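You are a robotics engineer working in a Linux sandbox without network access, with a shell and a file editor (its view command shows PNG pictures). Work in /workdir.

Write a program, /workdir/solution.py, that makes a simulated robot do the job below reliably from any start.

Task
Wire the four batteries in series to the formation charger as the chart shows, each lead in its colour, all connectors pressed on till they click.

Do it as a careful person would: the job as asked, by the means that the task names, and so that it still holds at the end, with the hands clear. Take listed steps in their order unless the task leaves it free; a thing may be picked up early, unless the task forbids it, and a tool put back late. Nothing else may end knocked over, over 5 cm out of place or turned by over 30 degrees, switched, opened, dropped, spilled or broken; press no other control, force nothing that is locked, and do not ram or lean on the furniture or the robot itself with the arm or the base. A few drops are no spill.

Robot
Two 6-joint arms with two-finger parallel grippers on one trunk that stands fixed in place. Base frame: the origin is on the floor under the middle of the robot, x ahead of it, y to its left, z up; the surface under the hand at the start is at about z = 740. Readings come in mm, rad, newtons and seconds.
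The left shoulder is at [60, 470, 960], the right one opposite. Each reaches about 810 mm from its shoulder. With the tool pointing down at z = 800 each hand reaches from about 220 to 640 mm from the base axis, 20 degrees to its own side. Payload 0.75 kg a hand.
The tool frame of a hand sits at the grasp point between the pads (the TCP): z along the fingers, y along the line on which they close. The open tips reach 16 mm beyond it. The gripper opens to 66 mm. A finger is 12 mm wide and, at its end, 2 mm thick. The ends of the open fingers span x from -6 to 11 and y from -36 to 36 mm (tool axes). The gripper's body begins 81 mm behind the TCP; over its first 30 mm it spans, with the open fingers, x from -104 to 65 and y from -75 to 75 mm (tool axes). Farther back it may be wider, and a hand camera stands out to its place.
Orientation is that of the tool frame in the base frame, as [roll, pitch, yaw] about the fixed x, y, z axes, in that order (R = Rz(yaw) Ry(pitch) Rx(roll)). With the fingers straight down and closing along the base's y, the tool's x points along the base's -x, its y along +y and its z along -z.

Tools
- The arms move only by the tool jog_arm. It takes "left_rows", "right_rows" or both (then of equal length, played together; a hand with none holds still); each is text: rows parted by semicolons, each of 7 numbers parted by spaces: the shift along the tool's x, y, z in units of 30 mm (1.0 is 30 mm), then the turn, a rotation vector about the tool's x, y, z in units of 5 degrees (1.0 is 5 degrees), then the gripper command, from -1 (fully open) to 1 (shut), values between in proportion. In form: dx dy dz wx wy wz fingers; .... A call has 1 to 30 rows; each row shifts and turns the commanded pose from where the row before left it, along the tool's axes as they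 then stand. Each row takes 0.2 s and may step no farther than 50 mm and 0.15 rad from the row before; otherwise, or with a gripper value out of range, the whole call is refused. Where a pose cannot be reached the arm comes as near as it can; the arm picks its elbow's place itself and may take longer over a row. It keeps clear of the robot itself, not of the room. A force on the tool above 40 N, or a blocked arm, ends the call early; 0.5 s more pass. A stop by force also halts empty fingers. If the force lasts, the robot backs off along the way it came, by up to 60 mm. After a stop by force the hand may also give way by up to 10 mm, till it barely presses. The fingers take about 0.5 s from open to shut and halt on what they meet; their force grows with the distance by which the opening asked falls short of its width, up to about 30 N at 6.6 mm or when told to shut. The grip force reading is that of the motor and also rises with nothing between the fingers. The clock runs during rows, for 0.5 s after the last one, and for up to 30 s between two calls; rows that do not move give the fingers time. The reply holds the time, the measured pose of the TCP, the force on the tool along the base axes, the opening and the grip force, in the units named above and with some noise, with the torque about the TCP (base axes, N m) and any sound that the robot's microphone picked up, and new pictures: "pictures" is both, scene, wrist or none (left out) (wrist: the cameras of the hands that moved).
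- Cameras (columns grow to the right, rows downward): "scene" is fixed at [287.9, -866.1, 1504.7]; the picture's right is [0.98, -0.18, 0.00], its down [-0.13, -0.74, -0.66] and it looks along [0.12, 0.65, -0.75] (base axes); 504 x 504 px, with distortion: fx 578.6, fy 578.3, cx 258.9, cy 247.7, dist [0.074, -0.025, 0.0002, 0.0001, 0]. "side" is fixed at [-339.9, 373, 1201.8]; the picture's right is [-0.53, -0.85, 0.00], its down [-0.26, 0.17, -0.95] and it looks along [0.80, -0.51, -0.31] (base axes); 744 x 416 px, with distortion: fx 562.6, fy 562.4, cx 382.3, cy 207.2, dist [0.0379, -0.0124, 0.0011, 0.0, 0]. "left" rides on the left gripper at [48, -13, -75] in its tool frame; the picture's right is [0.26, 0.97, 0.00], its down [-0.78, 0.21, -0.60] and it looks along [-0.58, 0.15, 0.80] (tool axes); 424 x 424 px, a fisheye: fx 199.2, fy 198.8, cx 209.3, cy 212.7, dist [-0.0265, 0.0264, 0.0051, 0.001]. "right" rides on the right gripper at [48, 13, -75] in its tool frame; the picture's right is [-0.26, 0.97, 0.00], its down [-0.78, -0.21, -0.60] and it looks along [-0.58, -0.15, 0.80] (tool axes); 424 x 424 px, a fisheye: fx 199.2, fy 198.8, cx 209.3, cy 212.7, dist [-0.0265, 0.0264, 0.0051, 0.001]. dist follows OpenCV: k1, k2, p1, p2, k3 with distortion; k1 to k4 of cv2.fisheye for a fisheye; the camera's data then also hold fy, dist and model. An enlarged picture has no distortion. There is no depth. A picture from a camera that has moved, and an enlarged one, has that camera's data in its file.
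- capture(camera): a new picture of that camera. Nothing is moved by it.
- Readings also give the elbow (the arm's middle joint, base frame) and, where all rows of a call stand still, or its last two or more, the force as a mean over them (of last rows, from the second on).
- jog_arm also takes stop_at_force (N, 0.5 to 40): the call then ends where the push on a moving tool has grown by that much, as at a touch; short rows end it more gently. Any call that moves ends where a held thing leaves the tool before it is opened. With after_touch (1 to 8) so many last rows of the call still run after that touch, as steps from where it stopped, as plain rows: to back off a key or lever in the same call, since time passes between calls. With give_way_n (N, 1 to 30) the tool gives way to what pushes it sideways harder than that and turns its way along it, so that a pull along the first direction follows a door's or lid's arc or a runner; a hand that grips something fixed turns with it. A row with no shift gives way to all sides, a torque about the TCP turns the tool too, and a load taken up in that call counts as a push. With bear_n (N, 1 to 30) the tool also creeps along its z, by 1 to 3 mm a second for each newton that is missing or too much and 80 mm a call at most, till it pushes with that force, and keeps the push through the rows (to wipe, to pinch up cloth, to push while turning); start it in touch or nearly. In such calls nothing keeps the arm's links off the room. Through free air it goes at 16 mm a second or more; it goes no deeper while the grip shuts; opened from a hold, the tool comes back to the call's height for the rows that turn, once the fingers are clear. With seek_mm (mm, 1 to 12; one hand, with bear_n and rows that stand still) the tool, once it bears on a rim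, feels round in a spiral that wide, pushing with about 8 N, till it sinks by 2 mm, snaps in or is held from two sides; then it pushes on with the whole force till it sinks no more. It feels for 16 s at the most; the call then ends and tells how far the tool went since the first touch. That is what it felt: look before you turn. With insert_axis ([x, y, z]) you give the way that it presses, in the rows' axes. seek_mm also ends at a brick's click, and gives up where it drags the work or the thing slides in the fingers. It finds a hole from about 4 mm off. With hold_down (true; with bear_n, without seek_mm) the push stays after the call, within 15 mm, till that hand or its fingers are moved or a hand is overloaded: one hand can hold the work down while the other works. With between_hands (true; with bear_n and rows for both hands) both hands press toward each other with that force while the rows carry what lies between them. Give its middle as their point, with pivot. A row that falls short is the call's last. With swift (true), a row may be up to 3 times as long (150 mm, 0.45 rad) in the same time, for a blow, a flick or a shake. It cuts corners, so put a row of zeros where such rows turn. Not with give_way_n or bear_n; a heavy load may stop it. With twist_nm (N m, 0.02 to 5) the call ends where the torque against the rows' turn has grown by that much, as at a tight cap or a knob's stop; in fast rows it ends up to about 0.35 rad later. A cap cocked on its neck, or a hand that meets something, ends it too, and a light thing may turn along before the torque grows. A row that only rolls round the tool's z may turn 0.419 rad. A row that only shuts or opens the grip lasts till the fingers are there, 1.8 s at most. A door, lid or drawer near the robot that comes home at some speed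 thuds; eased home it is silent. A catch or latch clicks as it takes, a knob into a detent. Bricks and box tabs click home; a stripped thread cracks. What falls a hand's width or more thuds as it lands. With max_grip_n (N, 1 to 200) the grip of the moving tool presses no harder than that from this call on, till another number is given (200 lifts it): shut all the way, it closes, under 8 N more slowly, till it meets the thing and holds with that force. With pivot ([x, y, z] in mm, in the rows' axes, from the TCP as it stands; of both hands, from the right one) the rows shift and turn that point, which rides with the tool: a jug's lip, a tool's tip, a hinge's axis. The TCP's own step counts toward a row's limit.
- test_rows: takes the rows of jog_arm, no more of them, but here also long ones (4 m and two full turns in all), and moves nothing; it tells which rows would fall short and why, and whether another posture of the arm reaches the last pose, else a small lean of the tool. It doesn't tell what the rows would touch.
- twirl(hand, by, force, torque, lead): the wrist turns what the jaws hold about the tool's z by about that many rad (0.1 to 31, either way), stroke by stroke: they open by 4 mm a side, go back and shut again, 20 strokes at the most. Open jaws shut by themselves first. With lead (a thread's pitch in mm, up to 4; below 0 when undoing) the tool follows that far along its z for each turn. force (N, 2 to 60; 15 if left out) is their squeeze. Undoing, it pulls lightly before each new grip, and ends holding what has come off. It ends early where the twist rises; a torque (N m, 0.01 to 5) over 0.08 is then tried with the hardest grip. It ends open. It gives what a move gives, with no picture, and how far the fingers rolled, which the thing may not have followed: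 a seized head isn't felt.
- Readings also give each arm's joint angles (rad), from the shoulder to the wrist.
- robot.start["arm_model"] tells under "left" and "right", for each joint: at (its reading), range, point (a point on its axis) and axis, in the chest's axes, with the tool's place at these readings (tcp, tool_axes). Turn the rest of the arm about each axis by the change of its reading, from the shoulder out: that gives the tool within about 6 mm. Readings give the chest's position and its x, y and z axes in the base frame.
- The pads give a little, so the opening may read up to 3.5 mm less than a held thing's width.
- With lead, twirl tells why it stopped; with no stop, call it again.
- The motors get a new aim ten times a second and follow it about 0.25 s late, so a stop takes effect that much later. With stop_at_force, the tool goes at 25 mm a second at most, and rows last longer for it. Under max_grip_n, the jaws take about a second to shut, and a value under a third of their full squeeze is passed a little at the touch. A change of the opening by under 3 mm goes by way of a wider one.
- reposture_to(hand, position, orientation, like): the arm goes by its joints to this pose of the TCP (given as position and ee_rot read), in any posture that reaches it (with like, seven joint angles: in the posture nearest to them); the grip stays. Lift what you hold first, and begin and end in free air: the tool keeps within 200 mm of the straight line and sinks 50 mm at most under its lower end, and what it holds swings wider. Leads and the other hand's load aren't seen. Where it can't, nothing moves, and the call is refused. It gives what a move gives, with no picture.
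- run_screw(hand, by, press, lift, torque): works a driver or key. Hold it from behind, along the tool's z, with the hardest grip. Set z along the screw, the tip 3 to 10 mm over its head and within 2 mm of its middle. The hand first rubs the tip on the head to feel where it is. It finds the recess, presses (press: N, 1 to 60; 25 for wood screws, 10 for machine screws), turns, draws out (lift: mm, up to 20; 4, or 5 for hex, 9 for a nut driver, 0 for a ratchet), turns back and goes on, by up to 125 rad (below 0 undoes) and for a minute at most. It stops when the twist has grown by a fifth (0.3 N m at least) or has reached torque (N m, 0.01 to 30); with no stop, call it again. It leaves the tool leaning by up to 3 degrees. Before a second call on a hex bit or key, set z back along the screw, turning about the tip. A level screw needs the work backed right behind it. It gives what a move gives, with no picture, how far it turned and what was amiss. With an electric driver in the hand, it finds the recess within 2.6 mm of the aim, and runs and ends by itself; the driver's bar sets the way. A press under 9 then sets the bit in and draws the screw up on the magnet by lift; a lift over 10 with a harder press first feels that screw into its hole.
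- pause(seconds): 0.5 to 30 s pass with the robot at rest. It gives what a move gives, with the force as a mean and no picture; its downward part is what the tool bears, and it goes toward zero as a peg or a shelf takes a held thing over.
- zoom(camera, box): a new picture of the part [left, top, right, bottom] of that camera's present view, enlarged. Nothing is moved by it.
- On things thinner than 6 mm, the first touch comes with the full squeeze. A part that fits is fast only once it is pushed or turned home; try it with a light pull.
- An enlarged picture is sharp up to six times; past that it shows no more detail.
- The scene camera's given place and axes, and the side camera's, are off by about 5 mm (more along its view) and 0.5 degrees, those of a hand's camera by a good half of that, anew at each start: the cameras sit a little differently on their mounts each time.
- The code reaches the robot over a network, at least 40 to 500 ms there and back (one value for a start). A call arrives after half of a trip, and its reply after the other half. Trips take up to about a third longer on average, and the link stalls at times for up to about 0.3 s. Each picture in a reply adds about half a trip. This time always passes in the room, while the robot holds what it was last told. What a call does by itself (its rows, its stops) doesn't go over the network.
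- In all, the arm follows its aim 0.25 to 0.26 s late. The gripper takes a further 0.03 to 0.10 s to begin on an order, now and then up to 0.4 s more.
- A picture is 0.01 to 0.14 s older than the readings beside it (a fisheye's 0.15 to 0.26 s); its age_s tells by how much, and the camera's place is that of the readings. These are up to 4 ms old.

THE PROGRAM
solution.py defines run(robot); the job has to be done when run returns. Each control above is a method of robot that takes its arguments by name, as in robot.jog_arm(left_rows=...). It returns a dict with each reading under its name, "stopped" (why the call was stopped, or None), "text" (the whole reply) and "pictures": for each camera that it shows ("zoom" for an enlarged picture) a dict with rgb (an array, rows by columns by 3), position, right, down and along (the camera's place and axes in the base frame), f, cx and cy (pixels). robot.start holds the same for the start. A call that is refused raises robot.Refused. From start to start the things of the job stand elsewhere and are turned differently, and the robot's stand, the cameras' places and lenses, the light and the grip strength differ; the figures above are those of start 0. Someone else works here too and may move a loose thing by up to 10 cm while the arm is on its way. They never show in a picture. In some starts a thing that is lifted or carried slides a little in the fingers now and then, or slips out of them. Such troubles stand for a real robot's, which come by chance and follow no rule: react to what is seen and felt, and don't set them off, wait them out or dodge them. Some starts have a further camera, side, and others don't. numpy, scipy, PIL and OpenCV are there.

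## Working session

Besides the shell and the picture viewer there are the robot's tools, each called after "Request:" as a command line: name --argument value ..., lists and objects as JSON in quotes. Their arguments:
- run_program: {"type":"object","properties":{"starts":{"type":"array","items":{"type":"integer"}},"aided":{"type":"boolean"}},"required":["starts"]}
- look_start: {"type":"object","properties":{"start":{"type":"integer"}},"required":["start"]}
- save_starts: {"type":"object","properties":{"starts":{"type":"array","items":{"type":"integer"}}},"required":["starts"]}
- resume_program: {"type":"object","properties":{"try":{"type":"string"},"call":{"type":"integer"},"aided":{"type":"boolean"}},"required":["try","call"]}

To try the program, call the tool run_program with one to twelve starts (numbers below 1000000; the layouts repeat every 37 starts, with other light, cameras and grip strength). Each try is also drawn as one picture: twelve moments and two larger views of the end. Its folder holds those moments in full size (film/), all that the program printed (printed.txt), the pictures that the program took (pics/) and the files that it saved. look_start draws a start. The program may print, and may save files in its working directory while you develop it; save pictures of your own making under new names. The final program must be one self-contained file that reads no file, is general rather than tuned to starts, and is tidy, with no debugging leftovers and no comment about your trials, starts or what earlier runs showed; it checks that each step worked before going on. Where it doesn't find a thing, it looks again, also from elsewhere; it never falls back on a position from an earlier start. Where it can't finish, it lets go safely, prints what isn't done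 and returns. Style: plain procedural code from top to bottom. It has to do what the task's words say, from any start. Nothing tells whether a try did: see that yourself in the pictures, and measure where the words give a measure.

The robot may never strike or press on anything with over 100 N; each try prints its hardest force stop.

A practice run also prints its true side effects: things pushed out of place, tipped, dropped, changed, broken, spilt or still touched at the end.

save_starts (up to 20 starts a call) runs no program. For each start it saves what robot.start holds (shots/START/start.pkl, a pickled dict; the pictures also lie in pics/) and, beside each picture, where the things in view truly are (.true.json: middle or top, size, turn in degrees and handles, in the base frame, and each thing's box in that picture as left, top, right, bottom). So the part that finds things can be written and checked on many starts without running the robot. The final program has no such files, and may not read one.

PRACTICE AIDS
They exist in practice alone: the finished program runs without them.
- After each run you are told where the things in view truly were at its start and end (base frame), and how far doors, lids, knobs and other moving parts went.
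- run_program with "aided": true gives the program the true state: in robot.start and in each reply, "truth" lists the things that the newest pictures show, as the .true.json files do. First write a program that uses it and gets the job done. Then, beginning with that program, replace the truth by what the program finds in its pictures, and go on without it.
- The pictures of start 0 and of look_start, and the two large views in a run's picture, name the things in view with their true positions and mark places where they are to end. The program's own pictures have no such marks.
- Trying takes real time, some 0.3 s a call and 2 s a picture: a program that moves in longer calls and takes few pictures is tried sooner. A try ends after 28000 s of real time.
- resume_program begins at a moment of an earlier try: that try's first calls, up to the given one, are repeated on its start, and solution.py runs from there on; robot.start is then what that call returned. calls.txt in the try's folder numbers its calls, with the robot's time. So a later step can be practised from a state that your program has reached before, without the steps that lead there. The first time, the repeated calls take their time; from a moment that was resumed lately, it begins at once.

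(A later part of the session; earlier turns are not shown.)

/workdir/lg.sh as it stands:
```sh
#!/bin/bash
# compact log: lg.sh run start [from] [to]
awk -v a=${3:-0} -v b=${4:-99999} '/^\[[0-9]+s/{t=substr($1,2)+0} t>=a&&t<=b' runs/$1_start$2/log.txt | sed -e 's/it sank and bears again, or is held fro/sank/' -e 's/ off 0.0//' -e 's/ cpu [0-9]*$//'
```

Request:
run_program --starts '[148,149,151,152,153,159,162,164,167,175,181,183]' --aided true

```text
start 148: the program ran to its end; ended at 1307 s after 572 calls; force stops 0; side effects: none; picture: runs/028_start148/film.png
truly, at the start (base frame, mm): red lead middle [507.0, 180.0, 768.0]; red connector middle [438.0, 233.0, 756.0], turned 63.0 degrees; red connector middle [540.0, 55.0, 756.0], turned 117.0 degrees; black lead middle [363.0, -355.0, 749.0]; black connector middle [274.0, -423.0, 756.0], turned 53.0 degrees; black connector middle [479.0, -378.0, 756.0], turned 169.0 degrees; black lead middle [379.0, -419.0, 749.0]; black connector middle [284.0, -479.0, 756.0], turned 112.0 degrees; black connector middle [489.0, -430.0, 756.0], turned 91.0 degrees; black lead middle [370.0, -541.0, 752.0]; black connector middle [499.0, -565.0, 756.0], turned -162.0 degrees; black connector middle [286.0, -539.0, 756.0], turned 123.0 degrees; blue lead middle [549.0, 257.0, 752.0]; blue connector middle [505.0, 327.0, 756.0], turned 8.0 degrees; knurled thumb nut middle [350.0, -640.0, 750.0], turned -90.0 degrees; drive cone middle [440.0, -650.0, 754.0], turned -90.0 degrees
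truly, at the end (base frame, mm): red lead middle [333.0, 52.0, 847.0]; red connector middle [363.0, 70.0, 847.0], turned 90.0 degrees; red connector middle [362.0, -26.0, 847.0], turned 141.0 degrees; black lead middle [355.0, -206.0, 872.0]; black connector middle [363.0, -114.0, 847.0], turned -102.0 degrees; black connector middle [363.0, -186.0, 847.0], turned -130.0 degrees; black lead middle [435.0, -327.0, 826.0]; black connector middle [363.0, -275.0, 847.0], turned -51.0 degrees; black connector middle [487.0, -274.0, 847.0], turned -106.0 degrees; black lead middle [471.0, -177.0, 846.0]; black connector middle [487.0, -186.0, 847.0], turned -54.0 degrees; black connector middle [487.0, -114.0, 847.0], turned -73.0 degrees; blue lead middle [463.0, 39.0, 845.0]; blue connector middle [487.0, -26.0, 847.0], turned 176.0 degrees; blue connector middle [487.0, 68.0, 848.0], turned 68.0 degrees; knurled thumb nut middle [350.0, -640.0, 750.0], turned -90.0 degrees

start 149: the program ran to its end; ended at 2010 s after 798 calls; force stops 1, the hardest at 40 N; side effects: none; picture: runs/028_start149/film.png
truly, at the start (base frame, mm): red lead middle [583.0, 346.0, 765.0]; red connector middle [598.0, 467.0, 756.0], turned -142.0 degrees; red connector middle [635.0, 279.0, 756.0], turned -129.0 degrees; black lead middle [302.0, -28.0, 749.0]; black connector middle [350.0, 34.0, 756.0], turned 145.0 degrees; black connector middle [321.0, -62.0, 756.0], turned -77.0 degrees; black lead middle [442.0, -331.0, 759.0]; black connector middle [332.0, -327.0, 756.0], turned -95.0 degrees; black connector middle [540.0, -279.0, 756.0], turned -61.0 degrees; black lead middle [410.0, -366.0, 755.0]; black connector middle [322.0, -385.0,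 756.0], turned -179.0 degrees; black connector middle [529.0, -341.0, 756.0], turned 146.0 degrees; blue lead middle [482.0, 418.0, 749.0]; blue connector middle [387.0, 361.0, 756.0], turned 83.0 degrees; blue connector middle [570.0, 371.0, 757.0], turned 84.0 degrees; knurled thumb nut middle [400.0, -490.0, 750.0], turned -90.0 degrees
truly, at the end (base frame, mm): red lead middle [397.0, 199.0, 860.0]; red connector middle [414.0, 219.0, 847.0], turned 176.0 degrees; red connector middle [414.0, 123.0, 847.0], turned 154.0 degrees; black lead middle [414.0, -16.0, 856.0]; black connector middle [412.0, 35.0, 847.0], turned -175.0 degrees; black connector middle [413.0, -36.0, 847.0], turned -54.0 degrees; black lead middle [539.0, 4.0, 865.0]; black connector middle [538.0, 36.0, 848.0], turned -124.0 degrees; black connector middle [537.0, -34.0, 848.0], turned -81.0 degrees; black lead middle [489.0, -156.0, 828.0]; black connector middle [535.0, -124.0, 848.0], turned -104.0 degrees; black connector middle [413.0, -124.0, 847.0], turned -98.0 degrees; blue lead middle [577.0, 220.0, 847.0]; blue connector middle [537.0, 220.0, 847.0], turned 86.0 degrees; blue connector middle [538.0, 124.0, 848.0], turned 43.0 degrees; knurled thumb nut middle [400.0, -490.0, 750.0], turned -90.0 degrees

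start 151: the program ran to its end; ended at 1679 s after 737 calls; force stops 0; side effects: none; picture: runs/028_start151/film.png
truly, at the start (base frame, mm): red lead middle [408.0, 333.0, 756.0]; red connector middle [324.0, 316.0, 756.0], turned 166.0 degrees; red connector middle [529.0, 361.0, 756.0], turned -113.0 degrees; black lead middle [388.0, -249.0, 749.0]; black connector middle [331.0, -278.0, 756.0], turned -174.0 degrees; black connector middle [461.0, -190.0, 756.0], turned -48.0 degrees; black lead middle [434.0, -283.0, 749.0]; black connector middle [334.0, -328.0, 756.0], turned 34.0 degrees; black connector middle [538.0, -283.0, 756.0], turned -138.0 degrees; black lead middle [551.0, -127.0, 802.0]; black connector middle [567.0, -171.0, 757.0], turned 177.0 degrees; black connector middle [590.0, -129.0, 757.0], turned 80.0 degrees; blue lead middle [450.0, 423.0, 756.0]; blue connector middle [335.0, 371.0, 756.0], turned 57.0 degrees; blue connector middle [541.0, 416.0, 756.0], turned -8.0 degrees; knurled thumb nut middle [400.0, -490.0, 750.0], turned -90.0 degrees
truly, at the end (base frame, mm): red lead middle [399.0, 187.0, 843.0]; red connector middle [413.0, 124.0, 847.0], turned 160.0 degrees; red connector middle [413.0, 219.0, 848.0], turned 128.0 degrees; black lead middle [515.0, -43.0, 865.0]; black connector middle [537.0, 37.0, 847.0], turned -55.0 degrees; black connector middle [537.0, -35.0, 848.0], turned -89.0 degrees; black lead middle [377.0, -44.0, 860.0]; black connector middle [411.0, 36.0, 848.0], turned -101.0 degrees; black connector middle [413.0, -36.0, 846.0], turned -121.0 degrees; black lead middle [455.0, -153.0, 883.0]; black connector middle [413.0, -124.0, 847.0], turned -98.0 degrees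; black connector middle [538.0, -124.0, 847.0], turned -175.0 degrees; blue lead middle [547.0, 183.0, 853.0]; blue connector middle [537.0, 220.0, 847.0], turned 89.0 degrees; blue connector middle [538.0, 124.0, 848.0], turned 75.0 degrees; knurled thumb nut middle [400.0, -490.0, 750.0], turned -90.0 degrees

start 152: the program ran to its end; ended at 1520 s after 614 calls; force stops 0; side effects: none; picture: runs/028_start152/film.png
truly, at the start (base frame, mm): red lead middle [478.0, 331.0, 749.0]; red connector middle [374.0, 267.0, 756.0], turned 19.0 degrees; red connector middle [579.0, 311.0, 756.0], turned 141.0 degrees; black lead middle [496.0, -271.0, 749.0]; black connector middle [427.0, -334.0, 756.0], turned 74.0 degrees; black connector middle [577.0, -280.0, 756.0], turned -120.0 degrees; black lead middle [469.0, -272.0, 752.0]; black connector middle [532.0, -297.0, 756.0], turned -64.0 degrees; black connector middle [376.0, -251.0, 756.0], turned 165.0 degrees; black lead middle [465.0, -389.0, 796.0]; black connector middle [389.0, -411.0, 751.0], turned 164.0 degrees; black connector middle [544.0, -411.0, 751.0], turned 41.0 degrees; blue lead middle [485.0, 364.0, 751.0]; blue connector middle [384.0, 322.0, 756.0], turned 14.0 degrees; blue connector middle [588.0, 366.0, 756.0], turned -134.0 degrees; knurled thumb nut middle [450.0, -540.0, 750.0], turned -90.0 degrees
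truly, at the end (base frame, mm): red lead middle [448.0, 161.0, 853.0]; red connector middle [463.0, 74.0, 847.0], turned 68.0 degrees; red connector middle [464.0, 169.0, 848.0], turned 117.0 degrees; black lead middle [427.0, -89.0, 850.0]; black connector middle [463.0, -14.0, 848.0], turned -98.0 degrees; black connector middle [463.0, -86.0, 847.0], turned -123.0 degrees; black lead middle [600.0, -66.0, 843.0]; black connector middle [587.0, -14.0, 847.0], turned 177.0 degrees; black connector middle [586.0, -85.0, 848.0], turned -115.0 degrees; black lead middle [493.0, -171.0, 839.0]; black connector middle [463.0, -175.0, 847.0], turned -100.0 degrees; black connector middle [587.0, -175.0, 847.0], turned 151.0 degrees; blue lead middle [581.0, 130.0, 852.0]; blue connector middle [587.0, 74.0, 847.0], turned -175.0 degrees; blue connector middle [587.0, 170.0, 847.0], turned 120.0 degrees; knurled thumb nut middle [450.0, -540.0, 750.0], turned -90.0 degrees

start 153: the program ran to its end; ended at 1789 s after 723 calls; force stops 0; side effects: none; picture: runs/028_start153/film.png
truly, at the start (base frame, mm): red lead middle [612.0, 135.0, 756.0]; red connector middle [602.0, 212.0, 756.0], turned 54.0 degrees; red connector middle [606.0, 6.0, 756.0], turned 121.0 degrees; black lead middle [398.0, -345.0, 753.0]; black connector middle [324.0, -374.0, 756.0], turned -172.0 degrees; black connector middle [529.0, -329.0, 757.0], turned -153.0 degrees; black lead middle [401.0, -540.0, 752.0]; black connector middle [345.0, -439.0, 756.0], turned -92.0 degrees; black connector middle [491.0, -526.0, 756.0], turned -109.0 degrees; black lead middle [371.0, -335.0, 755.0]; black connector middle [310.0, -223.0, 756.0], turned -61.0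 degrees; black connector middle [431.0, -342.0, 756.0], turned -83.0 degrees; blue lead middle [456.0, 287.0, 750.0]; blue connector middle [334.0, 271.0, 756.0], turned 48.0 degrees; blue connector middle [539.0, 317.0, 756.0], turned -63.0 degrees
truly, at the end (base frame, mm): red lead middle [394.0, 62.0, 844.0]; red connector middle [413.0, 120.0, 847.0], turned -127.0 degrees; red connector middle [413.0, 23.0, 847.0], turned 122.0 degrees; black lead middle [521.0, -152.0, 858.0]; black connector middle [538.0, -63.0, 848.0], turned -45.0 degrees; black connector middle [537.0, -136.0, 847.0], turned -84.0 degrees; black lead middle [392.0, -77.0, 843.0]; black connector middle [413.0, -135.0, 848.0], turned -169.0 degrees; black connector middle [413.0, -64.0, 847.0], turned -163.0 degrees; black lead middle [439.0, -242.0, 875.0]; black connector middle [538.0, -225.0, 847.0], turned -154.0 degrees; black connector middle [413.0, -225.0, 848.0], turned -105.0 degrees; blue lead middle [503.0, 107.0, 862.0]; blue connector middle [537.0, 120.0, 847.0], turned 81.0 degrees; blue connector middle [536.0, 23.0, 848.0], turned 178.0 degrees; knurled thumb nut middle [400.0, -590.0, 750.0], turned -90.0 degrees

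start 159: the program ran to its end; ended at 2101 s after 840 calls; force stops 1, the hardest at 42 N; side effects: none; picture: runs/028_start159/film.png
truly, at the start (base frame, mm): red lead middle [470.0, 281.0, 749.0]; red connector middle [374.0, 217.0, 756.0], turned 25.0 degrees; red connector middle [579.0, 261.0, 756.0], turned 162.0 degrees; black lead middle [483.0, -334.0, 758.0]; black connector middle [375.0, -374.0, 756.0], turned 98.0 degrees; black connector middle [579.0, -328.0, 756.0], turned 3.0 degrees; black lead middle [495.0, -415.0, 757.0]; black connector middle [383.0, -428.0, 756.0], turned -81.0 degrees; black connector middle [588.0, -383.0, 756.0], turned 15.0 degrees; black lead middle [459.0, -435.0, 760.0]; black connector middle [375.0, -485.0, 756.0], turned 145.0 degrees; black connector middle [579.0, -439.0, 756.0], turned 111.0 degrees; blue lead middle [487.0, 294.0, 755.0]; blue connector middle [384.0, 271.0, 756.0], turned -72.0 degrees; blue connector middle [589.0, 316.0, 756.0], turned 107.0 degrees
truly, at the end (base frame, mm): red lead middle [441.0, 115.0, 873.0]; red connector middle [463.0, 120.0, 847.0], turned 119.0 degrees; red connector middle [463.0, 24.0, 847.0], turned 121.0 degrees; black lead middle [643.0, -243.0, 801.0]; black connector middle [656.0, -290.0, 751.0], turned -56.0 degrees; black connector middle [594.0, -179.0, 838.0], turned -131.0 degrees; black lead middle [553.0, -227.0, 819.0]; black connector middle [518.0, -298.0, 751.0], turned -133.0 degrees; black connector middle [587.0, -136.0, 847.0], turned -100.0 degrees; black lead middle [653.0, -326.0, 766.0]; black connector middle [676.0, -332.0, 751.0], turned -163.0 degrees; black connector middle [634.0, -273.0,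 751.0], turned 120.0 degrees; blue lead middle [557.0, 108.0, 862.0]; blue connector middle [588.0, 24.0, 847.0], turned 55.0 degrees; blue connector middle [587.0, 120.0, 847.0], turned 93.0 degrees; knurled thumb nut middle [450.0, -590.0, 750.0], turned -90.0 degrees

start 162: the program ran to its end; ended at 1607 s after 682 calls; force stops 0; side effects: none; picture: runs/028_start162/film.png
truly, at the start (base frame, mm): red lead middle [320.0, 124.0, 754.0]; red connector middle [354.0, 38.0, 756.0], turned -109.0 degrees; red connector middle [319.0, 217.0, 756.0], turned 133.0 degrees; black lead middle [452.0, -324.0, 750.0]; black connector middle [362.0, -319.0, 756.0], turned 0.0 degrees; black connector middle [501.0, -402.0, 756.0], turned 158.0 degrees; black lead middle [439.0, -371.0, 751.0]; black connector middle [334.0, -429.0, 756.0], turned 85.0 degrees; black connector middle [538.0, -384.0, 756.0], turned 81.0 degrees; black lead middle [610.0, -398.0, 770.0]; black connector middle [552.0, -401.0, 756.0], turned 174.0 degrees; black connector middle [672.0, -450.0, 756.0], turned 29.0 degrees; blue lead middle [437.0, 265.0, 758.0]; blue connector middle [334.0, 273.0, 756.0], turned -115.0 degrees; blue connector middle [539.0, 316.0, 756.0], turned -70.0 degrees
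truly, at the end (base frame, mm): red lead middle [380.0, 61.0, 859.0]; red connector middle [413.0, 24.0, 847.0], turned -54.0 degrees; red connector middle [413.0, 120.0, 848.0], turned 143.0 degrees; black lead middle [576.0, -134.0, 849.0]; black connector middle [537.0, -137.0, 847.0], turned -53.0 degrees; black connector middle [537.0, -65.0, 847.0], turned -39.0 degrees; black lead middle [480.0, -251.0, 860.0]; black connector middle [413.0, -224.0, 847.0], turned -71.0 degrees; black connector middle [537.0, -224.0, 848.0], turned -108.0 degrees; black lead middle [426.0, -126.0, 847.0]; black connector middle [412.0, -136.0, 847.0], turned -126.0 degrees; black connector middle [412.0, -64.0, 847.0], turned -1.0 degrees; blue lead middle [561.0, 89.0, 839.0]; blue connector middle [537.0, 24.0, 847.0], turned 92.0 degrees; blue connector middle [537.0, 120.0, 847.0], turned 86.0 degrees; knurled thumb nut middle [400.0, -590.0, 750.0], turned -90.0 degrees

start 164: the program ran to its end; ended at 1457 s after 618 calls; force stops 0; side effects: none; picture: runs/028_start164/film.png
truly, at the start (base frame, mm): red lead middle [527.0, 145.0, 781.0]; red connector middle [577.0, 246.0, 756.0], turned -150.0 degrees; red connector middle [579.0, 84.0, 756.0], turned -172.0 degrees; black lead middle [581.0, -39.0, 773.0]; black connector middle [561.0, 35.0, 756.0], turned -120.0 degrees; black connector middle [574.0, -46.0, 756.0], turned 30.0 degrees; black lead middle [395.0, -270.0, 752.0]; black connector middle [284.0, -329.0, 756.0], turned 67.0 degrees; black connector middle [489.0, -285.0, 756.0], turned 74.0 degrees; black lead middle [525.0, -414.0, 783.0]; black connector middle [546.0, -434.0, 756.0], turned -123.0 degrees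; black connector middle [520.0, -397.0, 756.0], turned 22.0 degrees; blue lead middle [386.0, 394.0, 752.0]; blue connector middle [284.0, 371.0, 756.0], turned 93.0 degrees; blue connector middle [489.0, 417.0, 756.0], turned -90.0 degrees
truly, at the end (base frame, mm): red lead middle [329.0, 177.0, 848.0]; red connector middle [363.0, 124.0, 847.0], turned -136.0 degrees; red connector middle [363.0, 220.0, 848.0], turned -176.0 degrees; black lead middle [541.0, -23.0, 851.0]; black connector middle [488.0, 36.0, 847.0], turned -7.0 degrees; black connector middle [487.0, -36.0, 847.0], turned 7.0 degrees; black lead middle [360.0, -9.0, 845.0]; black connector middle [363.0, 36.0, 846.0], turned -171.0 degrees; black connector middle [363.0, -35.0, 847.0], turned -129.0 degrees; black lead middle [417.0, -133.0, 873.0]; black connector middle [487.0, -123.0, 847.0], turned -97.0 degrees; black connector middle [363.0, -124.0, 848.0], turned 51.0 degrees; blue lead middle [470.0, 209.0, 867.0]; blue connector middle [487.0, 220.0, 847.0], turned 67.0 degrees; blue connector middle [487.0, 124.0, 847.0], turned 172.0 degrees; knurled thumb nut middle [350.0, -490.0, 750.0], turned -90.0 degrees

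start 167: the program ran to its end; ended at 1948 s after 889 calls; force stops 1, the hardest at 40 N; side effects: none; picture: runs/028_start167/film.png
truly, at the start (base frame, mm): red lead middle [374.0, 141.0, 749.0]; red connector middle [274.0, 116.0, 756.0], turned 74.0 degrees; red connector middle [478.0, 161.0, 756.0], turned -110.0 degrees; black lead middle [316.0, -202.0, 781.0]; black connector middle [277.0, -273.0, 756.0], turned 99.0 degrees; black connector middle [313.0, -223.0, 757.0], turned 8.0 degrees; black lead middle [365.0, -503.0, 754.0]; black connector middle [284.0, -529.0, 756.0], turned 133.0 degrees; black connector middle [489.0, -484.0, 756.0], turned -128.0 degrees; black lead middle [368.0, -549.0, 750.0]; black connector middle [274.0, -584.0, 756.0], turned 88.0 degrees; black connector middle [478.0, -539.0, 756.0], turned -128.0 degrees; blue lead middle [559.0, 50.0, 753.0]; blue connector middle [574.0, 166.0, 756.0], turned -128.0 degrees; blue connector middle [544.0, -28.0, 756.0], turned 170.0 degrees; knurled thumb nut middle [350.0, -690.0, 750.0], turned -90.0 degrees
truly, at the end (base frame, mm): red lead middle [343.0, -4.0, 849.0]; red connector middle [362.0, -77.0, 847.0], turned 159.0 degrees; red connector middle [363.0, 20.0, 848.0], turned 143.0 degrees; black lead middle [344.0, -218.0, 881.0]; black connector middle [363.0, -237.0, 848.0], turned -64.0 degrees; black connector middle [362.0, -164.0, 848.0], turned 177.0 degrees; black lead middle [398.0, -350.0, 844.0]; black connector middle [363.0, -322.0, 849.0], turned -80.0 degrees; black connector middle [487.0, -324.0, 847.0], turned -98.0 degrees; black lead middle [504.0, -260.0, 863.0]; black connector middle [486.0, -164.0,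 847.0], turned -66.0 degrees; black connector middle [487.0, -236.0, 847.0], turned -52.0 degrees; blue lead middle [450.0, -28.0, 839.0]; blue connector middle [487.0, 19.0, 847.0], turned 111.0 degrees; blue connector middle [487.0, -77.0, 847.0], turned -171.0 degrees; red-tipped plate group middle [615.0, 500.0, 873.0], turned 0.0 degrees

start 175: the program ran to its end; ended at 2108 s after 862 calls; force stops 3, the hardest at 40 N; side effects: none; picture: runs/028_start175/film.png
truly, at the start (base frame, mm): red lead middle [482.0, 378.0, 749.0]; red connector middle [374.0, 317.0, 756.0], turned 15.0 degrees; red connector middle [579.0, 361.0, 756.0], turned 128.0 degrees; black lead middle [462.0, -256.0, 756.0]; black connector middle [373.0, -274.0, 756.0], turned 160.0 degrees; black connector middle [579.0, -229.0, 756.0], turned -98.0 degrees; black lead middle [516.0, -187.0, 760.0]; black connector middle [607.0, -172.0, 756.0], turned -94.0 degrees; black connector middle [482.0, -184.0, 756.0], turned -169.0 degrees; black lead middle [478.0, -329.0, 749.0]; black connector middle [374.0, -383.0, 756.0], turned -4.0 degrees; black connector middle [578.0, -339.0, 756.0], turned 135.0 degrees; blue lead middle [476.0, 388.0, 761.0]; blue connector middle [383.0, 372.0, 756.0], turned 177.0 degrees; blue connector middle [589.0, 416.0, 756.0], turned -92.0 degrees
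truly, at the end (base frame, mm): red lead middle [421.0, 206.0, 852.0]; red connector middle [463.0, 124.0, 847.0], turned 130.0 degrees; red connector middle [463.0, 219.0, 848.0], turned 115.0 degrees; black lead middle [403.0, -163.0, 765.0]; black connector middle [364.0, -204.0, 751.0], turned 104.0 degrees; black connector middle [375.0, -77.0, 753.0], turned -46.0 degrees; black lead middle [475.0, -311.0, 752.0]; black connector middle [450.0, -368.0, 752.0], turned 102.0 degrees; black connector middle [551.0, -266.0, 757.0], turned 152.0 degrees; black lead middle [630.0, -22.0, 773.0]; black connector middle [572.0, -2.0, 756.0], turned -173.0 degrees; black connector middle [710.0, -101.0, 751.0], turned 104.0 degrees; blue lead middle [591.0, 175.0, 862.0]; blue connector middle [587.0, 219.0, 847.0], turned 85.0 degrees; blue connector middle [587.0, 124.0, 847.0], turned -75.0 degrees

start 181: the program ran to its end; ended at 2103 s after 951 calls; force stops 0; side effects: none; picture: runs/028_start181/film.png
truly, at the start (base frame, mm): red lead middle [454.0, 194.0, 751.0]; red connector middle [376.0, 165.0, 756.0], turned -122.0 degrees; red connector middle [578.0, 212.0, 756.0], turned -154.0 degrees; black lead middle [517.0, -443.0, 758.0]; black connector middle [514.0, -349.0, 756.0], turned 8.0 degrees; black connector middle [441.0, -518.0, 756.0], turned -31.0 degrees; black lead middle [475.0, -456.0, 753.0]; black connector middle [384.0, -480.0, 756.0], turned 147.0 degrees; black connector middle [589.0, -433.0, 756.0], turned -93.0 degrees; black lead middle [471.0, -463.0, 749.0]; black connector middle [374.0, -533.0, 756.0], turned 40.0 degrees; black connector middle [579.0, -489.0, 756.0], turned 151.0 degrees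; blue lead middle [481.0, 242.0, 757.0]; blue connector middle [383.0, 221.0, 756.0], turned -109.0 degrees; blue connector middle [589.0, 265.0, 756.0], turned 102.0 degrees
truly, at the end (base frame, mm): red lead middle [449.0, 4.0, 848.0]; red connector middle [462.0, 68.0, 849.0], turned 170.0 degrees; red connector middle [464.0, -27.0, 847.0], turned 171.0 degrees; black lead middle [437.0, -178.0, 822.0]; black connector middle [463.0, -186.0, 847.0], turned 117.0 degrees; black lead middle [553.0, -193.0, 849.0]; black connector middle [588.0, -114.0, 847.0], turned -71.0 degrees; black connector middle [587.0, -186.0, 847.0], turned -76.0 degrees; black lead middle [369.0, -149.0, 778.0]; black connector middle [320.0, -162.0, 660.0], turned -34.0 degrees; black connector middle [463.0, -114.0, 848.0], turned -133.0 degrees; blue lead middle [588.0, 38.0, 845.0]; blue connector middle [588.0, -27.0, 847.0], turned 11.0 degrees; blue connector middle [587.0, 70.0, 847.0], turned 97.0 degrees; wiring chart middle [790.0, -53.0, 873.0], turned -80.0 degrees

start 183: the program ran to its end; ended at 1558 s after 660 calls; force stops 0; side effects: none; picture: runs/028_start183/film.png
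truly, at the start (base frame, mm): red lead middle [616.0, 228.0, 757.0]; red connector middle [611.0, 264.0, 756.0], turned 64.0 degrees; red connector middle [615.0, 141.0, 756.0], turned 174.0 degrees; black lead middle [416.0, -294.0, 748.0]; black connector middle [324.0, -323.0, 756.0], turned -41.0 degrees; black connector middle [529.0, -279.0, 756.0], turned -173.0 degrees; black lead middle [295.0, -433.0, 751.0]; black connector middle [328.0, -356.0, 756.0], turned 173.0 degrees; black connector middle [340.0, -450.0, 756.0], turned -83.0 degrees; black lead middle [434.0, -423.0, 767.0]; black connector middle [421.0, -414.0, 756.0], turned -134.0 degrees; black connector middle [528.0, -388.0, 756.0], turned -105.0 degrees; blue lead middle [430.0, 340.0, 748.0]; blue connector middle [335.0, 321.0, 756.0], turned -44.0 degrees; blue connector middle [538.0, 367.0, 756.0], turned -141.0 degrees; knurled thumb nut middle [400.0, -540.0, 750.0], turned -90.0 degrees
truly, at the end (base frame, mm): red lead middle [408.0, 126.0, 843.0]; red connector middle [414.0, 168.0, 848.0], turned 89.0 degrees; red connector middle [413.0, 74.0, 847.0], turned -47.0 degrees; black lead middle [491.0, -76.0, 834.0]; black connector middle [537.0, -15.0, 848.0], turned -169.0 degrees; black connector middle [537.0, -85.0, 848.0], turned -108.0 degrees; black lead middle [486.0, -196.0, 878.0]; black connector middle [413.0, -174.0, 847.0], turned -57.0 degrees; black connector middle [537.0, -174.0, 848.0], turned -97.0 degrees; black lead middle [383.0, -47.0, 850.0]; black connector middle [414.0, -14.0, 847.0], turned -173.0 degrees; black connector middle [413.0, -86.0, 847.0], turned -112.0 degrees; blue lead middle [536.0, 138.0, 852.0]; blue connector middle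 [538.0, 74.0, 847.0], turned 170.0 degrees; blue connector middle [537.0, 170.0, 847.0], turned 89.0 degrees; knurled thumb nut middle [400.0, -540.0, 750.0], turned -90.0 degrees
```

```bash
cd /workdir; cp -r src src_v6; for s in 148 149 151 152 153 159 162 164 167 175 181 183; do echo "$s: $(tail -1 runs/028_start$s/log.txt) piv $(grep -c 'pivot_plans' runs/028_start$s/log.txt) takeF $(grep -c 'take FAILED' runs/028_start$s/log.txt) setdown $(grep -c set_down runs/028_start$s/log.txt) replug $(grep -c replug runs/028_start$s/log.txt) heap $(grep -c HEAP runs/028_start$s/log.txt) OFF $(grep -c ' OFF' runs/028_start$s/log.txt) uncl $(grep -c UNCLICKED runs/028_start$s/log.txt) !! $(grep -c '!!' runs/028_start$s/log.txt)"; done; ./lg.sh 028 159 600 | grep -v -e '^      ' -e lower_on -e bear_down -e ' grip ' -e last_look | cut -c1-220
```

```text
148: [1307s #572] END 10 clicked; cpu 248 piv 1 takeF 0 setdown 0 replug 0 heap 0 OFF 0 uncl 0 !! 0
149: [2010s #798] END 10 clicked; cpu 396 piv 2 takeF 2 setdown 0 replug 0 heap 0 OFF 1 uncl 0 !! 1
151: [1678s #737] END 10 clicked; cpu 322 piv 1 takeF 1 setdown 0 replug 1 heap 0 OFF 0 uncl 1 !! 0
152: [1520s #614] END 10 clicked; cpu 252 piv 0 takeF 0 setdown 1 replug 0 heap 1 OFF 0 uncl 0 !! 0
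153: [1789s #723] END 10 clicked; cpu 304 piv 3 takeF 1 setdown 1 replug 1 heap 0 OFF 1 uncl 1 !! 0
159: [2100s #840] END 5 clicked; cpu 480 piv 8 takeF 3 setdown 3 replug 2 heap 1 OFF 8 uncl 0 !! 4
162: [1607s #682] END 10 clicked; cpu 299 piv 3 takeF 1 setdown 1 replug 0 heap 0 OFF 0 uncl 0 !! 0
164: [1457s #618] END 10 clicked; cpu 264 piv 1 takeF 1 setdown 0 replug 0 heap 0 OFF 0 uncl 0 !! 0
167: [1948s #889] END 10 clicked; cpu 305 piv 3 takeF 0 setdown 2 replug 2 heap 0 OFF 8 uncl 2 !! 1
175: [2108s #862] END 4 clicked; cpu 464 piv 11 takeF 1 setdown 4 replug 2 heap 1 OFF 9 uncl 1 !! 9
181: [2103s #951] END 8 clicked; cpu 363 piv 2 takeF 0 setdown 0 replug 2 heap 0 OFF 0 uncl 1 !! 1
183: [1558s #660] END 10 clicked; cpu 294 piv 1 takeF 2 setdown 0 replug 0 heap 0 OFF 0 uncl 0 !! 0
[616s #285] observe black
[616s #285] best_option 0.41+1.67 right [  55. -228.] C- lean -12 s 11.0 around 158  anchor [  17. -215.]
[648s #291] examine True (55.1,-228.1,756.9) tilt 1 top@-149 boot@4/1 flaw 0.13 views 3 | true [  54. -228.  756.] err [ 1.1 -0.1  0.9] tilt 0 yaw 3.0 
[648s #291] best_option 0.47+1.66 right [  55. -228.] C- lean 12 s 11.0 around -15  anchor [  17. -215.] 
[675s #305] take lean 11 s 12.2 off 0.3 around -15 q [0.24 1.07 0.81 0.09 1.43 0.41] 
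[689s #308] lay True from [-149. -274.] to [  17. -215.] root at [  16. -215.  978.] 
[715s #324] plug C- CLICKED 
[770s #346] observe black
[770s #346] best_option 4.66+0.00 right [  27. -166.] D+ lean 90 s 5.5 around 105  anchor [ 62. -36.] 
[827s #359] examine True (25.8,-164.0,793.2) tilt 72 top@98 boot@-2/28 flaw 0.25 views 6 | true [  27. -166.  786.] err [-1.2  2.   7.2] tilt 85 yaw 4.0 
[827s #359] best_option 3.60+0.00 right [  26. -164.] D+ lean 112 s 5.5 around -105  anchor [ 62. -36.] 
[842s #366] take FAILED 
[912s #389] observe black
[912s #389] best_option 2.07+0.00 right [  26. -167.] D+ lean 44 s 30.2 around 98  anchor [ 62. -36.] 
[957s #396] examine True (27.1,-165.6,786.6) tilt 87 top@94 boot@4/1 flaw 0.05 views 3 | true [  27. -166.  786.] err [0.1 0.4 0.6] tilt 85 yaw 4.0 
[957s #396] best_option 3.17+0.00 right [  27. -166.] D+ lean 90 s 5.5 around -105  anchor [ 62. -36.] 
[977s #407] take lean 90 s 6.0 off 0.2 around -105 q [ 0.39  0.64  1.55 -0.05  0.67  1.94] 
[979s #408] pivot_plans 51 5.3 lean 51 s 6.0 off 0.2 around -105 at (37.0,-225.0,751.0) tilt 90 top@-135 boot@135/-15 
[1004s #415] look_in_hand lean 57 s 3.8 off 4.2 around -91 mouth moved [-0.7 -0.  -5.1] now (23.3,-242.0,784.3) tilt 70 top@-134 boot@136/0 | true [  23. -242.  783.] err [0.3 0.  1.3] tilt 72 yaw 136.0 
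[1004s #415] pivot_plans 0  
[1004s #415] pivot lean 57 s 3.8 off 4.2 around -91 cost 2.1
[1023s #423] resume lead [ 1. 41. 11. -5. -9. 83.] q [ 0.85  0.89  1.14 -1.18  0.76 -1.43] 
[1027s #426] resume lead [-6.  6. 11. -8. -8. 64.] q [ 0.85  0.89  1.14 -1.19  0.76 -1.43] 
[1034s #431] resume lead [-0. 32.  2. -3. -3. 66.] q [ 0.84  0.89  1.15 -1.17  0.75 -1.42] 
[1035s #432] settle 5.4 1.6 [0.8 1.7 8.8] [0.8 1.  7.9] [1.  1.8 8.5] [1.  2.3 8.5] [1.1 2.  8.2] [ 1.2 -0.5  7.6] [ 1.3 -0.2  7.9] [1.4 0.9 6.8] F [0.7, 1.1, 10.2]
[1039s #435] plug D+ OFF 
[1042s #437] look_in_hand lean 61 s 4.8 off 3.7 around -91 mouth moved [-0.5 -0.   0.5] now (93.7,2.2,882.5) tilt 27 top@-1 boot@-90/-0 | true [ 95.   1. 883.] err [-1.3  1.2 -0.5] tilt 26 yaw -92.0 
[1042s #437] pivot_plans 0  
[1042s #437] pivot UNCHANGED cost 3.5 
[1053s #442] !! jog_arm stopped in row 7 (right hand): the force on the tool passed its limit at 42 N (the readings are from after the stop); the commanded pose is now the measured one None
[1059s #444] settle 11.5 1.6 [-1.5  9.2 19.9] [ 0.1  9.8 21. ] F [-1.5, 2.0, 21.5]
[1059s #444] plug D+ OFF 
[1067s #446] !! jog_arm None pop
[1071s #447] look_in_hand lean 72 s 4.6 off 9.2 around -98 mouth moved [-1.3  0.  -6.4] now (131.0,-42.5,855.9) tilt 34 top@32 boot@-47/-8 | true [133. -42. 853.] err [-2.  -0.5  2.9] tilt 23 yaw -53.0 
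[1071s #447] pivot_plans 0  
[1071s #447] pivot UNCHANGED cost inf 
[1071s #447] plug D+ OFF 
[1076s #449] look_in_hand lean 72 s 4.7 off 9.8 around -97 mouth moved [-0.3 -0.  -0.6] now (128.9,-11.0,881.1) tilt 36 top@84 boot@-21/11 | true [131. -10. 878.] err [-2.1 -1.   3.1] tilt 26 yaw -27.0 
[1076s #449] pivot_plans 0  
[1076s #449] pivot UNCHANGED cost inf 
[1076s #449] plug D+ OFF 
[1079s #451] look_in_hand lean 74 s 5.0 off 10.3 around -97 mouth moved [-0.1  0.  -0.6] now (128.9,-10.5,880.2) tilt 38 top@83 boot@-21/10 | true [131.  -9. 877.] err [-2.1 -1.5  3.2] tilt 26 yaw -27.0 
[1079s #451] pivot_plans 0  
[1079s #451] pivot UNCHANGED cost inf 
[1079s #451] resting_poses (67.0,-195.0,756.7) tilt 104 top@-135 boot@133/-7 
[1102s #458] set_down done 
[1142s #473] check_posts ['charger-', 'D-', 'charger+', 'A+'] 
[1160s #485] observe black
[1160s #485] best_option 0.33+2.97 right [  64. -284.] C- lean -24 s 11.0 around 30  anchor [  97. -215.] 
[1194s #491] examine True (64.5,-283.0,756.8) tilt 1 top@154 boot@17/1 flaw 0.12 views 3 | true [  63. -283.  756.] err [ 1.5 -0.   0.8] tilt 0 yaw 15.0 
[1194s #491] best_option 0.67+2.97 right [  64. -283.] C- lean 12 s 11.0 around -15  anchor [  97. -215.] 
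[1224s #508] take lean 12 s 10.4 off 0.1 around -15 q [0.17 1.11 0.74 0.01 1.5  0.14] 
[1226s #509] in_a_heap HEAP 
[1236s #511] lay True from [ 117. -112.] to [-123. -225.] root at [-125. -231.  974.] 
[1236s #511] resting_poses (-53.0,-375.0,758.9) tilt 2 top@-90 boot@105/2 
[1250s #517] set_down done 
[1269s #529] observe black
[1269s #529] best_option 0.68+5.20 right [-137. -375.] C- lean 35 s 11.0 around -15  anchor [ -13. -195.] 
[1302s #535] examine True (-135.8,-377.2,754.0) tilt 99 top@-45 boot@-22/80 flaw 0.11 views 3 | true [-138. -377.  754.] err [ 2.2 -0.2 -0. ] tilt 101 yaw -31.0 
[1302s #535] best_option 2.32+5.20 right [-136. -377.] C- lean 63 s 14.0 around 7  anchor [ -13. -195.] 
[1325s #548] take lean 63 s 14.0 off 1.3 around 8 q [-0.25  0.66  1.82  0.4   1.23 -2.86] 
[1346s #552] lay True from [ 117. -131.] to [ -13. -195.] root at [ -14. -200.  981.] 
[1373s #567] plug C- CLICKED 
[1439s #589] observe black
[1439s #589] best_option 11.07+0.00 right [  53. -187.] D+ lean 100 s 30.2 around -15  anchor [ 62. -36.] 
[1478s #596] examine True (53.9,-192.6,757.6) tilt 9 top@86 boot@69/-8 flaw 0.45 views 3 | true [  57. -191.  751.] err [-3.1 -1.6  6.6] tilt 90 yaw 136.0 
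[1478s #596] best_option 2.25+0.00 right [  54. -193.] D+ lean 44 s 30.2 around 180  anchor [ 62. -36.] 
[1504s #612] take FAILED 
[1567s #634] observe black
[1567s #634] best_option NONE of 0 
[1616s #647] observe black
[1616s #647] best_option 0.38+5.04 right [ 62. -36.] C- lean -24 s 14.0 around -173  anchor [ -43. -215.] 
[1657s #664] take lean -25 s 13.1 off 0.5 around -172 q [ 0.44  1.01  0.68  0.42  1.3  -1.22] 
[1657s #665] !! jog_arm None pop
[1667s #667] lay True from [  53. -187.] to [ -43. -215.] root at [ -47. -216.  975.] 
[1698s #677] plug C- OFF 
[1702s #679] look_in_hand lean -58 s 11.2 off 3.1 around -173 mouth moved [ 5.1  0.  -8.3] now (131.7,-100.8,884.6) tilt 59 top@138 boot@-94/46 | true [ 132. -101.  883.] err [-0.3  0.2  1.6] tilt 56 yaw -100.0 
[1735s #688] plug C- OFF 
[1738s #690] look_in_hand lean -60 s 10.9 off 2.3 around -173 mouth moved [-0.6 -0.   0.1] now (-53.4,-123.0,882.3) tilt 24 top@-49 boot@125/24 | true [ -53. -123.  882.] err [-0.4 -0.   0.3] tilt 23 yaw 117.0 
[1738s #690] pivot_plans 28 1.6 lean -51 s 10.9 off 2.3 around -173 at (-3.0,-285.0,751.0) tilt 90 top@-60 boot@30/83 
[1752s #696] look_in_hand lean -46 s 10.0 off 2.3 around -173 mouth moved [-1.2 -0.   0.2] now (-3.2,-255.0,790.1) tilt 85 top@-60 boot@70/82 | true [  -5. -255.  789.] err [ 1.8 -0.   1.1] tilt 90 yaw 29.0 
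[1752s #696] pivot lean -46 s 10.0 off 2.3 around -173 cost 0.4 
[1786s #712] plug C- CLICKED 
[1786s #712] replug done C-
[1811s #724] observe black
[1811s #724] best_option NONE of 0 
[1845s #736] observe black
[1845s #736] best_option 0.25+4.42 right [ 62. -36.] C- lean -24 s 11.0 around 165  anchor [ -13. -235.] 
[1884s #749] take lean -24 s 10.8 off 0.8 around 165 q [ 0.49  0.86  0.96  0.31  1.01 -0.82] 
[1884s #750] !! jog_arm None pop
[1893s #752] lay True from [ -43. -215.] to [ -13. -235.] root at [ -14. -237.  971.] 
[1920s #766] plug C- CLICKED 
[1920s #766] replug done C-
[1940s #778] observe black
[1940s #778] best_option 5.29+0.00 right [  81. -202.] D+ lean 57 s 5.5 around 98  anchor [ 62. -36.] 
[1970s #784] examine True (80.7,-200.9,751.6) tilt 91 top@-158 boot@-69/37 flaw 0.21 views 3 | true [  80. -201.  751.] err [0.7 0.1 0.6] tilt 90 yaw -67.0 
[1970s #784] best_option 9.83+0.00 right [  81. -201.] D+ lean 90 s 5.5 around 38  anchor [ 62. -36.] 
[1991s #797] take FAILED 
[2010s #809] observe black
[2010s #809] best_option 3.86+0.00 right [  75. -204.] D+ lean 80 s 5.5 around 7  anchor [ 62. -36.] 
[2049s #821] examine True (74.5,-205.8,752.4) tilt 88 top@-162 boot@-70/41 flaw 0.25 views 6 | true [  74. -205.  751.] err [ 0.5 -0.8  1.4] tilt 90 yaw -76.0
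[2049s #821] best_option 9.79+0.00 right [  74. -206.] D+ lean 90 s 5.5 around 38  anchor [ 62. -36.] 
[2068s #831] take lean 90 s 5.5 off 0.2 around 38 q [ 0.23  1.12  0.71  0.19  1.36 -0.1 ] 
[2070s #832] pivot_plans 0  
[2070s #832] pivot UNCHANGED cost inf 
[2070s #832] resting_poses (127.0,-195.0,755.7) tilt 80 top@45 boot@147/51 
[2091s #839] set_down done 
Traceback (most recent call last):
  File "solution.py", line 1965, in run
    try: _run(Rb(robot))
  File "solution.py", line 1796, in run
    wire(link)
    ~~~~^^^^^^
  File "solution.py", line 1764, in wire
    advance(link)
    ~~~~~~~^^^^^^
  File "solution.py", line 1714, in advance
    connectors = observe(link.colour)
  File "solution.py", line 1857, in g
    t0=time.process_time(); r=f(*a,**k); dt=time.process_time()-t0
  File "solution.py", line 1611, in observe
    views += survey(LOOKOUTS[side])
  File "solution.py", line 951, in survey
    views.append(classify(capture(arm)))
  File "solution.py", line 328, in capture
    view = picture_of(arm, world.robot.capture(camera=arm.name)['pictures'][arm.name])
  File "solution.py", line 1956, in f
    if world.reply and world.reply['time']>LIMIT: raise TimeoutError
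TimeoutError

[2100s #840] END 5 clicked;
```

```bash
cd /workdir; ./lg.sh 028 175 560 | grep -v -e '^      ' -e lower_on -e bear_down -e ' grip ' -e last_look -e '^  ' | cut -c1-200
```

```text
[606s #264] press_top D-  (4.0,-1.2,903.3|-1)(0.8,1.3,882.3)(2.2,0.1,881.3)(0.4,0.5,872.5)(0.5,0.6,881.3)(3.3,-0.5,883.0)(0.4,-1.4,880.8)(0.4,0.7,879.3)(5.0,1.1,868.8)(1.6,0.6,869.1|6)(-4.5,-3.4,868.6
[606s #264] plug D- CLICKED 
[627s #274] observe red
[627s #274] best_option 0.11+0.86 left [ 51. 357.] charger+ lean 12 s 11.0 around -8  anchor [-103.  385.]
[649s #280] examine True (51.5,357.7,754.2) tilt 1 top@-15 boot@130/0 flaw 0.07 views 3 | true [ 52. 358. 756.] err [-0.5 -0.3 -1.8] tilt 0 yaw 129.0 
[649s #280] best_option 0.73+0.86 left [ 51. 358.] charger+ lean 0 s 30.2 around -30  anchor [-103.  385.] 
[679s #297] take lean -0 s 29.8 off 1.0 around -30 q [ 0.2   0.83  1.22 -0.01  1.1   1.95] 
[688s #299] lay True from [-152.  316.] to [-103.  385.] root at [-104.  385.  975.] 
[721s #313] plug charger+ CLICKED 
[733s #323] observe red
[733s #323] best_option 1.36+0.00 left [-95. 394.] A+ lean -80 s 8.0 around -67  anchor [-62. 220.] 
[750s #329] examine True (-95.2,394.3,749.9) tilt 90 top@146 boot@-124/-15 flaw 0.05 views 3 | true [-94. 395. 751.] err [-1.2 -0.7 -1.1] tilt 90 yaw -125.0 
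[750s #329] best_option 2.84+0.00 left [-95. 394.] A+ lean -51 s 30.2 around -75  anchor [-62. 220.] 
[773s #342] take lean -51 s 31.3 off 0.8 around -74 q [-0.06  0.44  2.48  2.24  0.52  0.29] 
[810s #360] plug A+ CLICKED 
[841s #373] observe black
[841s #373] best_option 0.58+3.41 right [-152. -273.] C- lean -35 s 11.0 around 165  anchor [   7. -235.] 
[876s #379] examine True (-151.7,-273.8,755.8) tilt 1 top@11 boot@160/1 flaw 0.10 views 3 | true [-152. -274.  756.] err [ 0.3  0.2 -0.2] tilt 0 yaw 160.0 
[876s #379] best_option 1.37+3.41 right [-152. -274.] C- lean -35 s 30.2 around 142  anchor [   7. -235.] 
[895s #388] take lean -35 s 29.7 off 0.3 around 143 q [ 0.87  0.56  1.92 -0.7   1.    2.36] 
[897s #389] in_a_heap HEAP 
[908s #391] lay True from [  81. -174.] to [-143.  -75.] root at [-144.  -74.  974.] 
[908s #391] resting_poses (-133.0,-215.0,759.4) tilt 5 top@-90 boot@128/4 
[922s #397] set_down done 
[938s #409] observe black
[938s #409] best_option 0.52+1.91 right [  54. -340.] C- lean -35 s 11.0 around 165  anchor [  37. -215.] 
[977s #415] examine True (53.8,-340.0,756.3) tilt 1 top@71 boot@133/-1 flaw 0.09 views 3 | true [  53. -339.  756.] err [ 0.8 -1.   0.3] tilt 0 yaw 135.0 
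[977s #415] best_option 1.02+1.91 right [  54. -340.] C- lean -35 s 14.0 around 165  anchor [  37. -215.] 
[1001s #429] take lean -35 s 13.8 off 0.3 around 165 q [ 0.48  0.92  1.24 -0.72  1.11  1.92] 
[1015s #432] lay True from [-151. -384.] to [  37. -215.] root at [  36. -215.  975.] 
[1041s #447] plug C- CLICKED 
[1063s #459] observe black
[1063s #459] best_option 3.93+0.00 right [  23. -249.] D+ lean -63 s 30.2 around -75  anchor [ 62. -36.] 
[1099s #465] examine True (22.9,-249.5,751.3) tilt 92 top@-36 boot@54/0 flaw 0.14 views 3 | true [  22. -249.  751.] err [ 0.9 -0.5  0.3] tilt 90 yaw 53.0 
[1099s #465] best_option 4.91+0.00 right [  23. -249.] D+ lean -63 s 30.2 around -83  anchor [ 62. -36.] 
[1125s #480] take lean -63 s 30.5 off 1.2 around -82 q [0.23 1.16 0.71 0.46 1.52 0.76] 
[1157s #496] !! jog_arm stopped in row 7 (right hand): the force on the tool passed its limit at 40 N (the readings are from after the stop); the commanded pose is now the measured one None
[1161s #498] !! jog_arm None pop
[1163s #498] plug D+ CLICKED 
[1163s #499] !! jog_arm stopped in row 9 (right hand): the arm was blocked; the commanded pose is now the measured one None
[1166s #499] travel FAILED 
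[1166s #500] !! jog_arm stopped in row 8 (right hand): the force on the tool passed its limit at 40 N (the readings are from after the stop); the commanded pose is now the measured one pop
[1168s #500] travel FAILED 
[1197s #515] check_posts ['charger-', 'D-', 'charger+', 'A+'] 
[1226s #528] observe black
[1226s #528] best_option 2.04+2.41 right [-154. -235.] C- lean 51 s 8.0 around -120  anchor [  37. -215.] 
[1257s #534] examine True (-153.7,-234.8,750.9) tilt 90 top@-139 boot@131/-21 flaw 0.29 views 3 | true [-154. -235.  751.] err [ 0.3  0.2 -0.1] tilt 90 yaw 130.0 
[1257s #534] best_option 3.25+2.41 right [-154. -235.] C- lean 51 s 30.2 around -120  anchor [  37. -215.] 
[1269s #537] resume lead [ -1. -24.  12. -73. -21.  65.] q [ 0.47  0.12  2.59  2.18  0.38 -2.34] 
[1289s #552] take lean 51 s 27.7 around -120 q [ 0.5   0.45  2.46  2.53  0.49 -2.67] 
[1302s #555] lay True from [ -25. -180.] to [  37. -215.] root at [  41. -214.  983.] 
[1357s #578] press_top C-  (6.2,-3.5,905.7|-1)(-1.8,4.2,882.2)(2.3,-0.1,881.4)(1.5,0.5,879.9)(0.6,-0.6,862.6)(-0.5,-1.1,847.0|1)(-0.4,-1.1,845.2)(-0.9,-0.8,883.7)
[1371s #588] press_top C-  (2.7,0.8,902.3|-2)(2.2,0.1,889.3)(0.6,-0.0,877.3)(1.8,-0.7,878.4)(3.1,0.7,879.7)(0.6,1.7,870.1)(-2.1,0.8,865.6|-0)(-2.0,-2.2,846.8|0)(-2.6,-1.7,846.7)(-2.0,-1.3,893.7)
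[1371s #588] plug C- UNCLICKED 
[1371s #589] !! jog_arm None thud
[1428s #609] observe black
[1428s #609] best_option 0.98+4.26 right [ 62. -36.] C- lean 44 s 8.0 around -120  anchor [ -23. -215.] 
[1489s #628] take FAILED 
[1521s #642] check_posts ['charger-', 'D-', 'charger+', 'A+'] 
[1521s #642] replug done C-
[1571s #663] observe black
[1571s #663] best_option 2.01+3.13 right [ 104. -195.] C- lean -35 s 30.2 around 135  anchor [ -23. -215.] 
[1608s #670] examine True (103.5,-196.0,756.5) tilt 3 top@83 boot@-45/2 flaw 0.39 views 3 | true [ 104. -195.  757.] err [-0.5 -1.  -0.5] tilt 0 yaw -47.0 
[1608s #670] best_option 1.45+3.13 right [ 104. -196.] C- lean -35 s 30.2 around 120  anchor [ -23. -215.] 
[1628s #683] take lean -34 s 30.2 off 0.3 around 120 q [ 0.32  1.05  0.87  0.54  0.98 -1.26] 
[1630s #685] !! jog_arm stopped in row 14 (right hand): the held thing left the tool; the commanded pose is now the measured one None
[1634s #685] carry FAILED w 0.0 
[1634s #685] lay False from [   4. -261.] to [ -23. -215.] root at [  23. -253.  993.] 
[1634s #685] plug C- OFF 
[1634s #685] resting_poses (-113.0,-355.0,759.3) tilt 4 top@150 boot@30/2 
[1634s #685] bring_down FAILED [113.3 117.3 227.4] 
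[1634s #685] bring_down FAILED [ 83.2 137.1 227.4] 
[1634s #685] bring_down FAILED [ 83.5 137.6 227.4] 
[1634s #685] bring_down FAILED [ 63.  167.  227.4] 
[1634s #685] bring_down FAILED [ 32.9 146.3 227.4] 
[1634s #685] bring_down FAILED [ -6.8 136.6 227.4] 
[1641s #688] set_down done 
[1693s #709] observe black
[1693s #709] best_option 0.99+2.96 right [  94. -235.] C- lean -35 s 11.0 around -15  anchor [  37. -215.] 
[1728s #716] examine True (94.2,-235.2,758.7) tilt 160 top@-67 boot@92/-19 flaw 0.13 views 3 | true [  94. -235.  759.] err [ 0.2 -0.2 -0.3] tilt 157 yaw 89.0 
[1728s #716] best_option 5.91+2.96 right [  94. -235.] C- lean 140 s 8.0 around -112  anchor [  37. -215.] 
[1748s #726] take lean 140 s 7.7 off 1.2 around -113 q [ 0.52  0.8   1.51 -1.18  0.33  0.99] 
[1750s #727] pivot_plans 54 2.4 lean 51 s 7.7 off 1.2 around -113 at (-83.0,-285.0,751.0) tilt 90 top@90 boot@-0/-23 
[1769s #733] look_in_hand lean 60 s 6.0 off 4.0 around -106 mouth moved [-0.5  0.  -4.3] now (-79.9,-290.2,791.8) tilt 78 top@90 boot@4/-16 | true [ -80. -290.  792.] err [ 0.1 -0.2 -0.2] tilt 79 yaw 
[1769s #733] pivot lean 60 s 6.0 off 4.0 around -106 cost 1.2
[1779s #735] lay True from [  -1. -266.] to [  37. -215.] root at [  37. -217.  974.] 
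[1779s #736] !! jog_arm None thud
[1826s #761] press_top C-  (4.2,-1.0,904.3|-1)(0.6,1.5,885.8)(1.0,1.8,880.8)(2.5,2.6,871.7)(0.1,-0.4,870.7|6)(3.5,-1.8,867.8|13)(3.5,-2.3,867.4|14)(4.5,0.6,866.3|23*)(5.6,1.5,866.5)(3.3,1.6,906.7)
[1826s #761] plug C- CLICKED 
[1891s #792] observe black
[1891s #792] best_option NONE of 1 
[1964s #815] observe black
[1964s #815] best_option 0.68+4.20 right [ 62. -36.] C- lean -35 s 11.0 around 38  anchor [ -23. -215.] 
[2006s #825] take lean -35 s 10.7 off 0.3 around 38 q [ 0.7   0.94  0.88 -0.04  0.72  0.06] 
[2008s #827] !! jog_arm stopped in row 3 (right hand): the force on the tool passed its limit at 40 N (the readings are from after the stop); the commanded pose is now the measured one None
[2009s #827] carry FAILED w 20.9 
[2009s #827] lay False from [  37. -215.] to [ -23. -215.] root at [ 80. -40. 854.] 
[2009s #828] !! jog_arm None pop
[2037s #835] plug C- OFF 
[2041s #837] look_in_hand lean -99 s 8.2 off 0.3 around 38 mouth moved [  1.7  -0.  -10.1] now (10.2,-150.6,877.1) tilt 84 top@-26 boot@-108/-53 | true [  11. -151.  875.] err [-0.8  0.4  2.1] tilt 68
[2041s #837] pivot_plans 0 
[2041s #837] pivot UNCHANGED cost inf
[2041s #837] plug C- OFF 
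[2048s #839] look_in_hand lean -100 s 7.4 off 0.2 around 38 mouth moved [-0.7  0.   0. ] now (-18.7,-148.5,880.4) tilt 85 top@-26 boot@-109/-53 | true [ -19. -148.  879.] err [ 0.3 -0.5  1.4] tilt 68 
[2048s #839] pivot_plans 0 
[2048s #839] pivot UNCHANGED cost inf
[2048s #839] plug C- OFF 
[2055s #841] look_in_hand lean -100 s 6.9 off 0.1 around 38 mouth moved [-0.5  0.   0.2] now (-19.2,-149.2,878.2) tilt 85 top@-26 boot@-109/-53 | true [ -20. -149.  876.] err [ 0.8 -0.2  2.2] tilt 68 
[2055s #841] pivot_plans 0  
[2055s #841] pivot UNCHANGED cost inf 
[2055s #841] plug C- OFF 
[2061s #843] look_in_hand lean -98 s 7.4 off 0.1 around 38 mouth moved [ 0.6 -0.   0.4] now (-20.2,-148.8,882.9) tilt 83 top@-26 boot@-106/-53 | true [ -20. -149.  881.] err [-0.2  0.2  1.9] tilt 68 y
[2061s #843] pivot_plans 0  
[2061s #843] pivot UNCHANGED cost inf 
[2061s #843] resting_poses (-73.0,-365.0,762.2) tilt 88 top@-135 boot@138/-52 
[2080s #849] set_down done 
[2080s #849] replug done C-
Traceback (most recent call last):
TimeoutError

[2108s #862] END 4 clicked;
```

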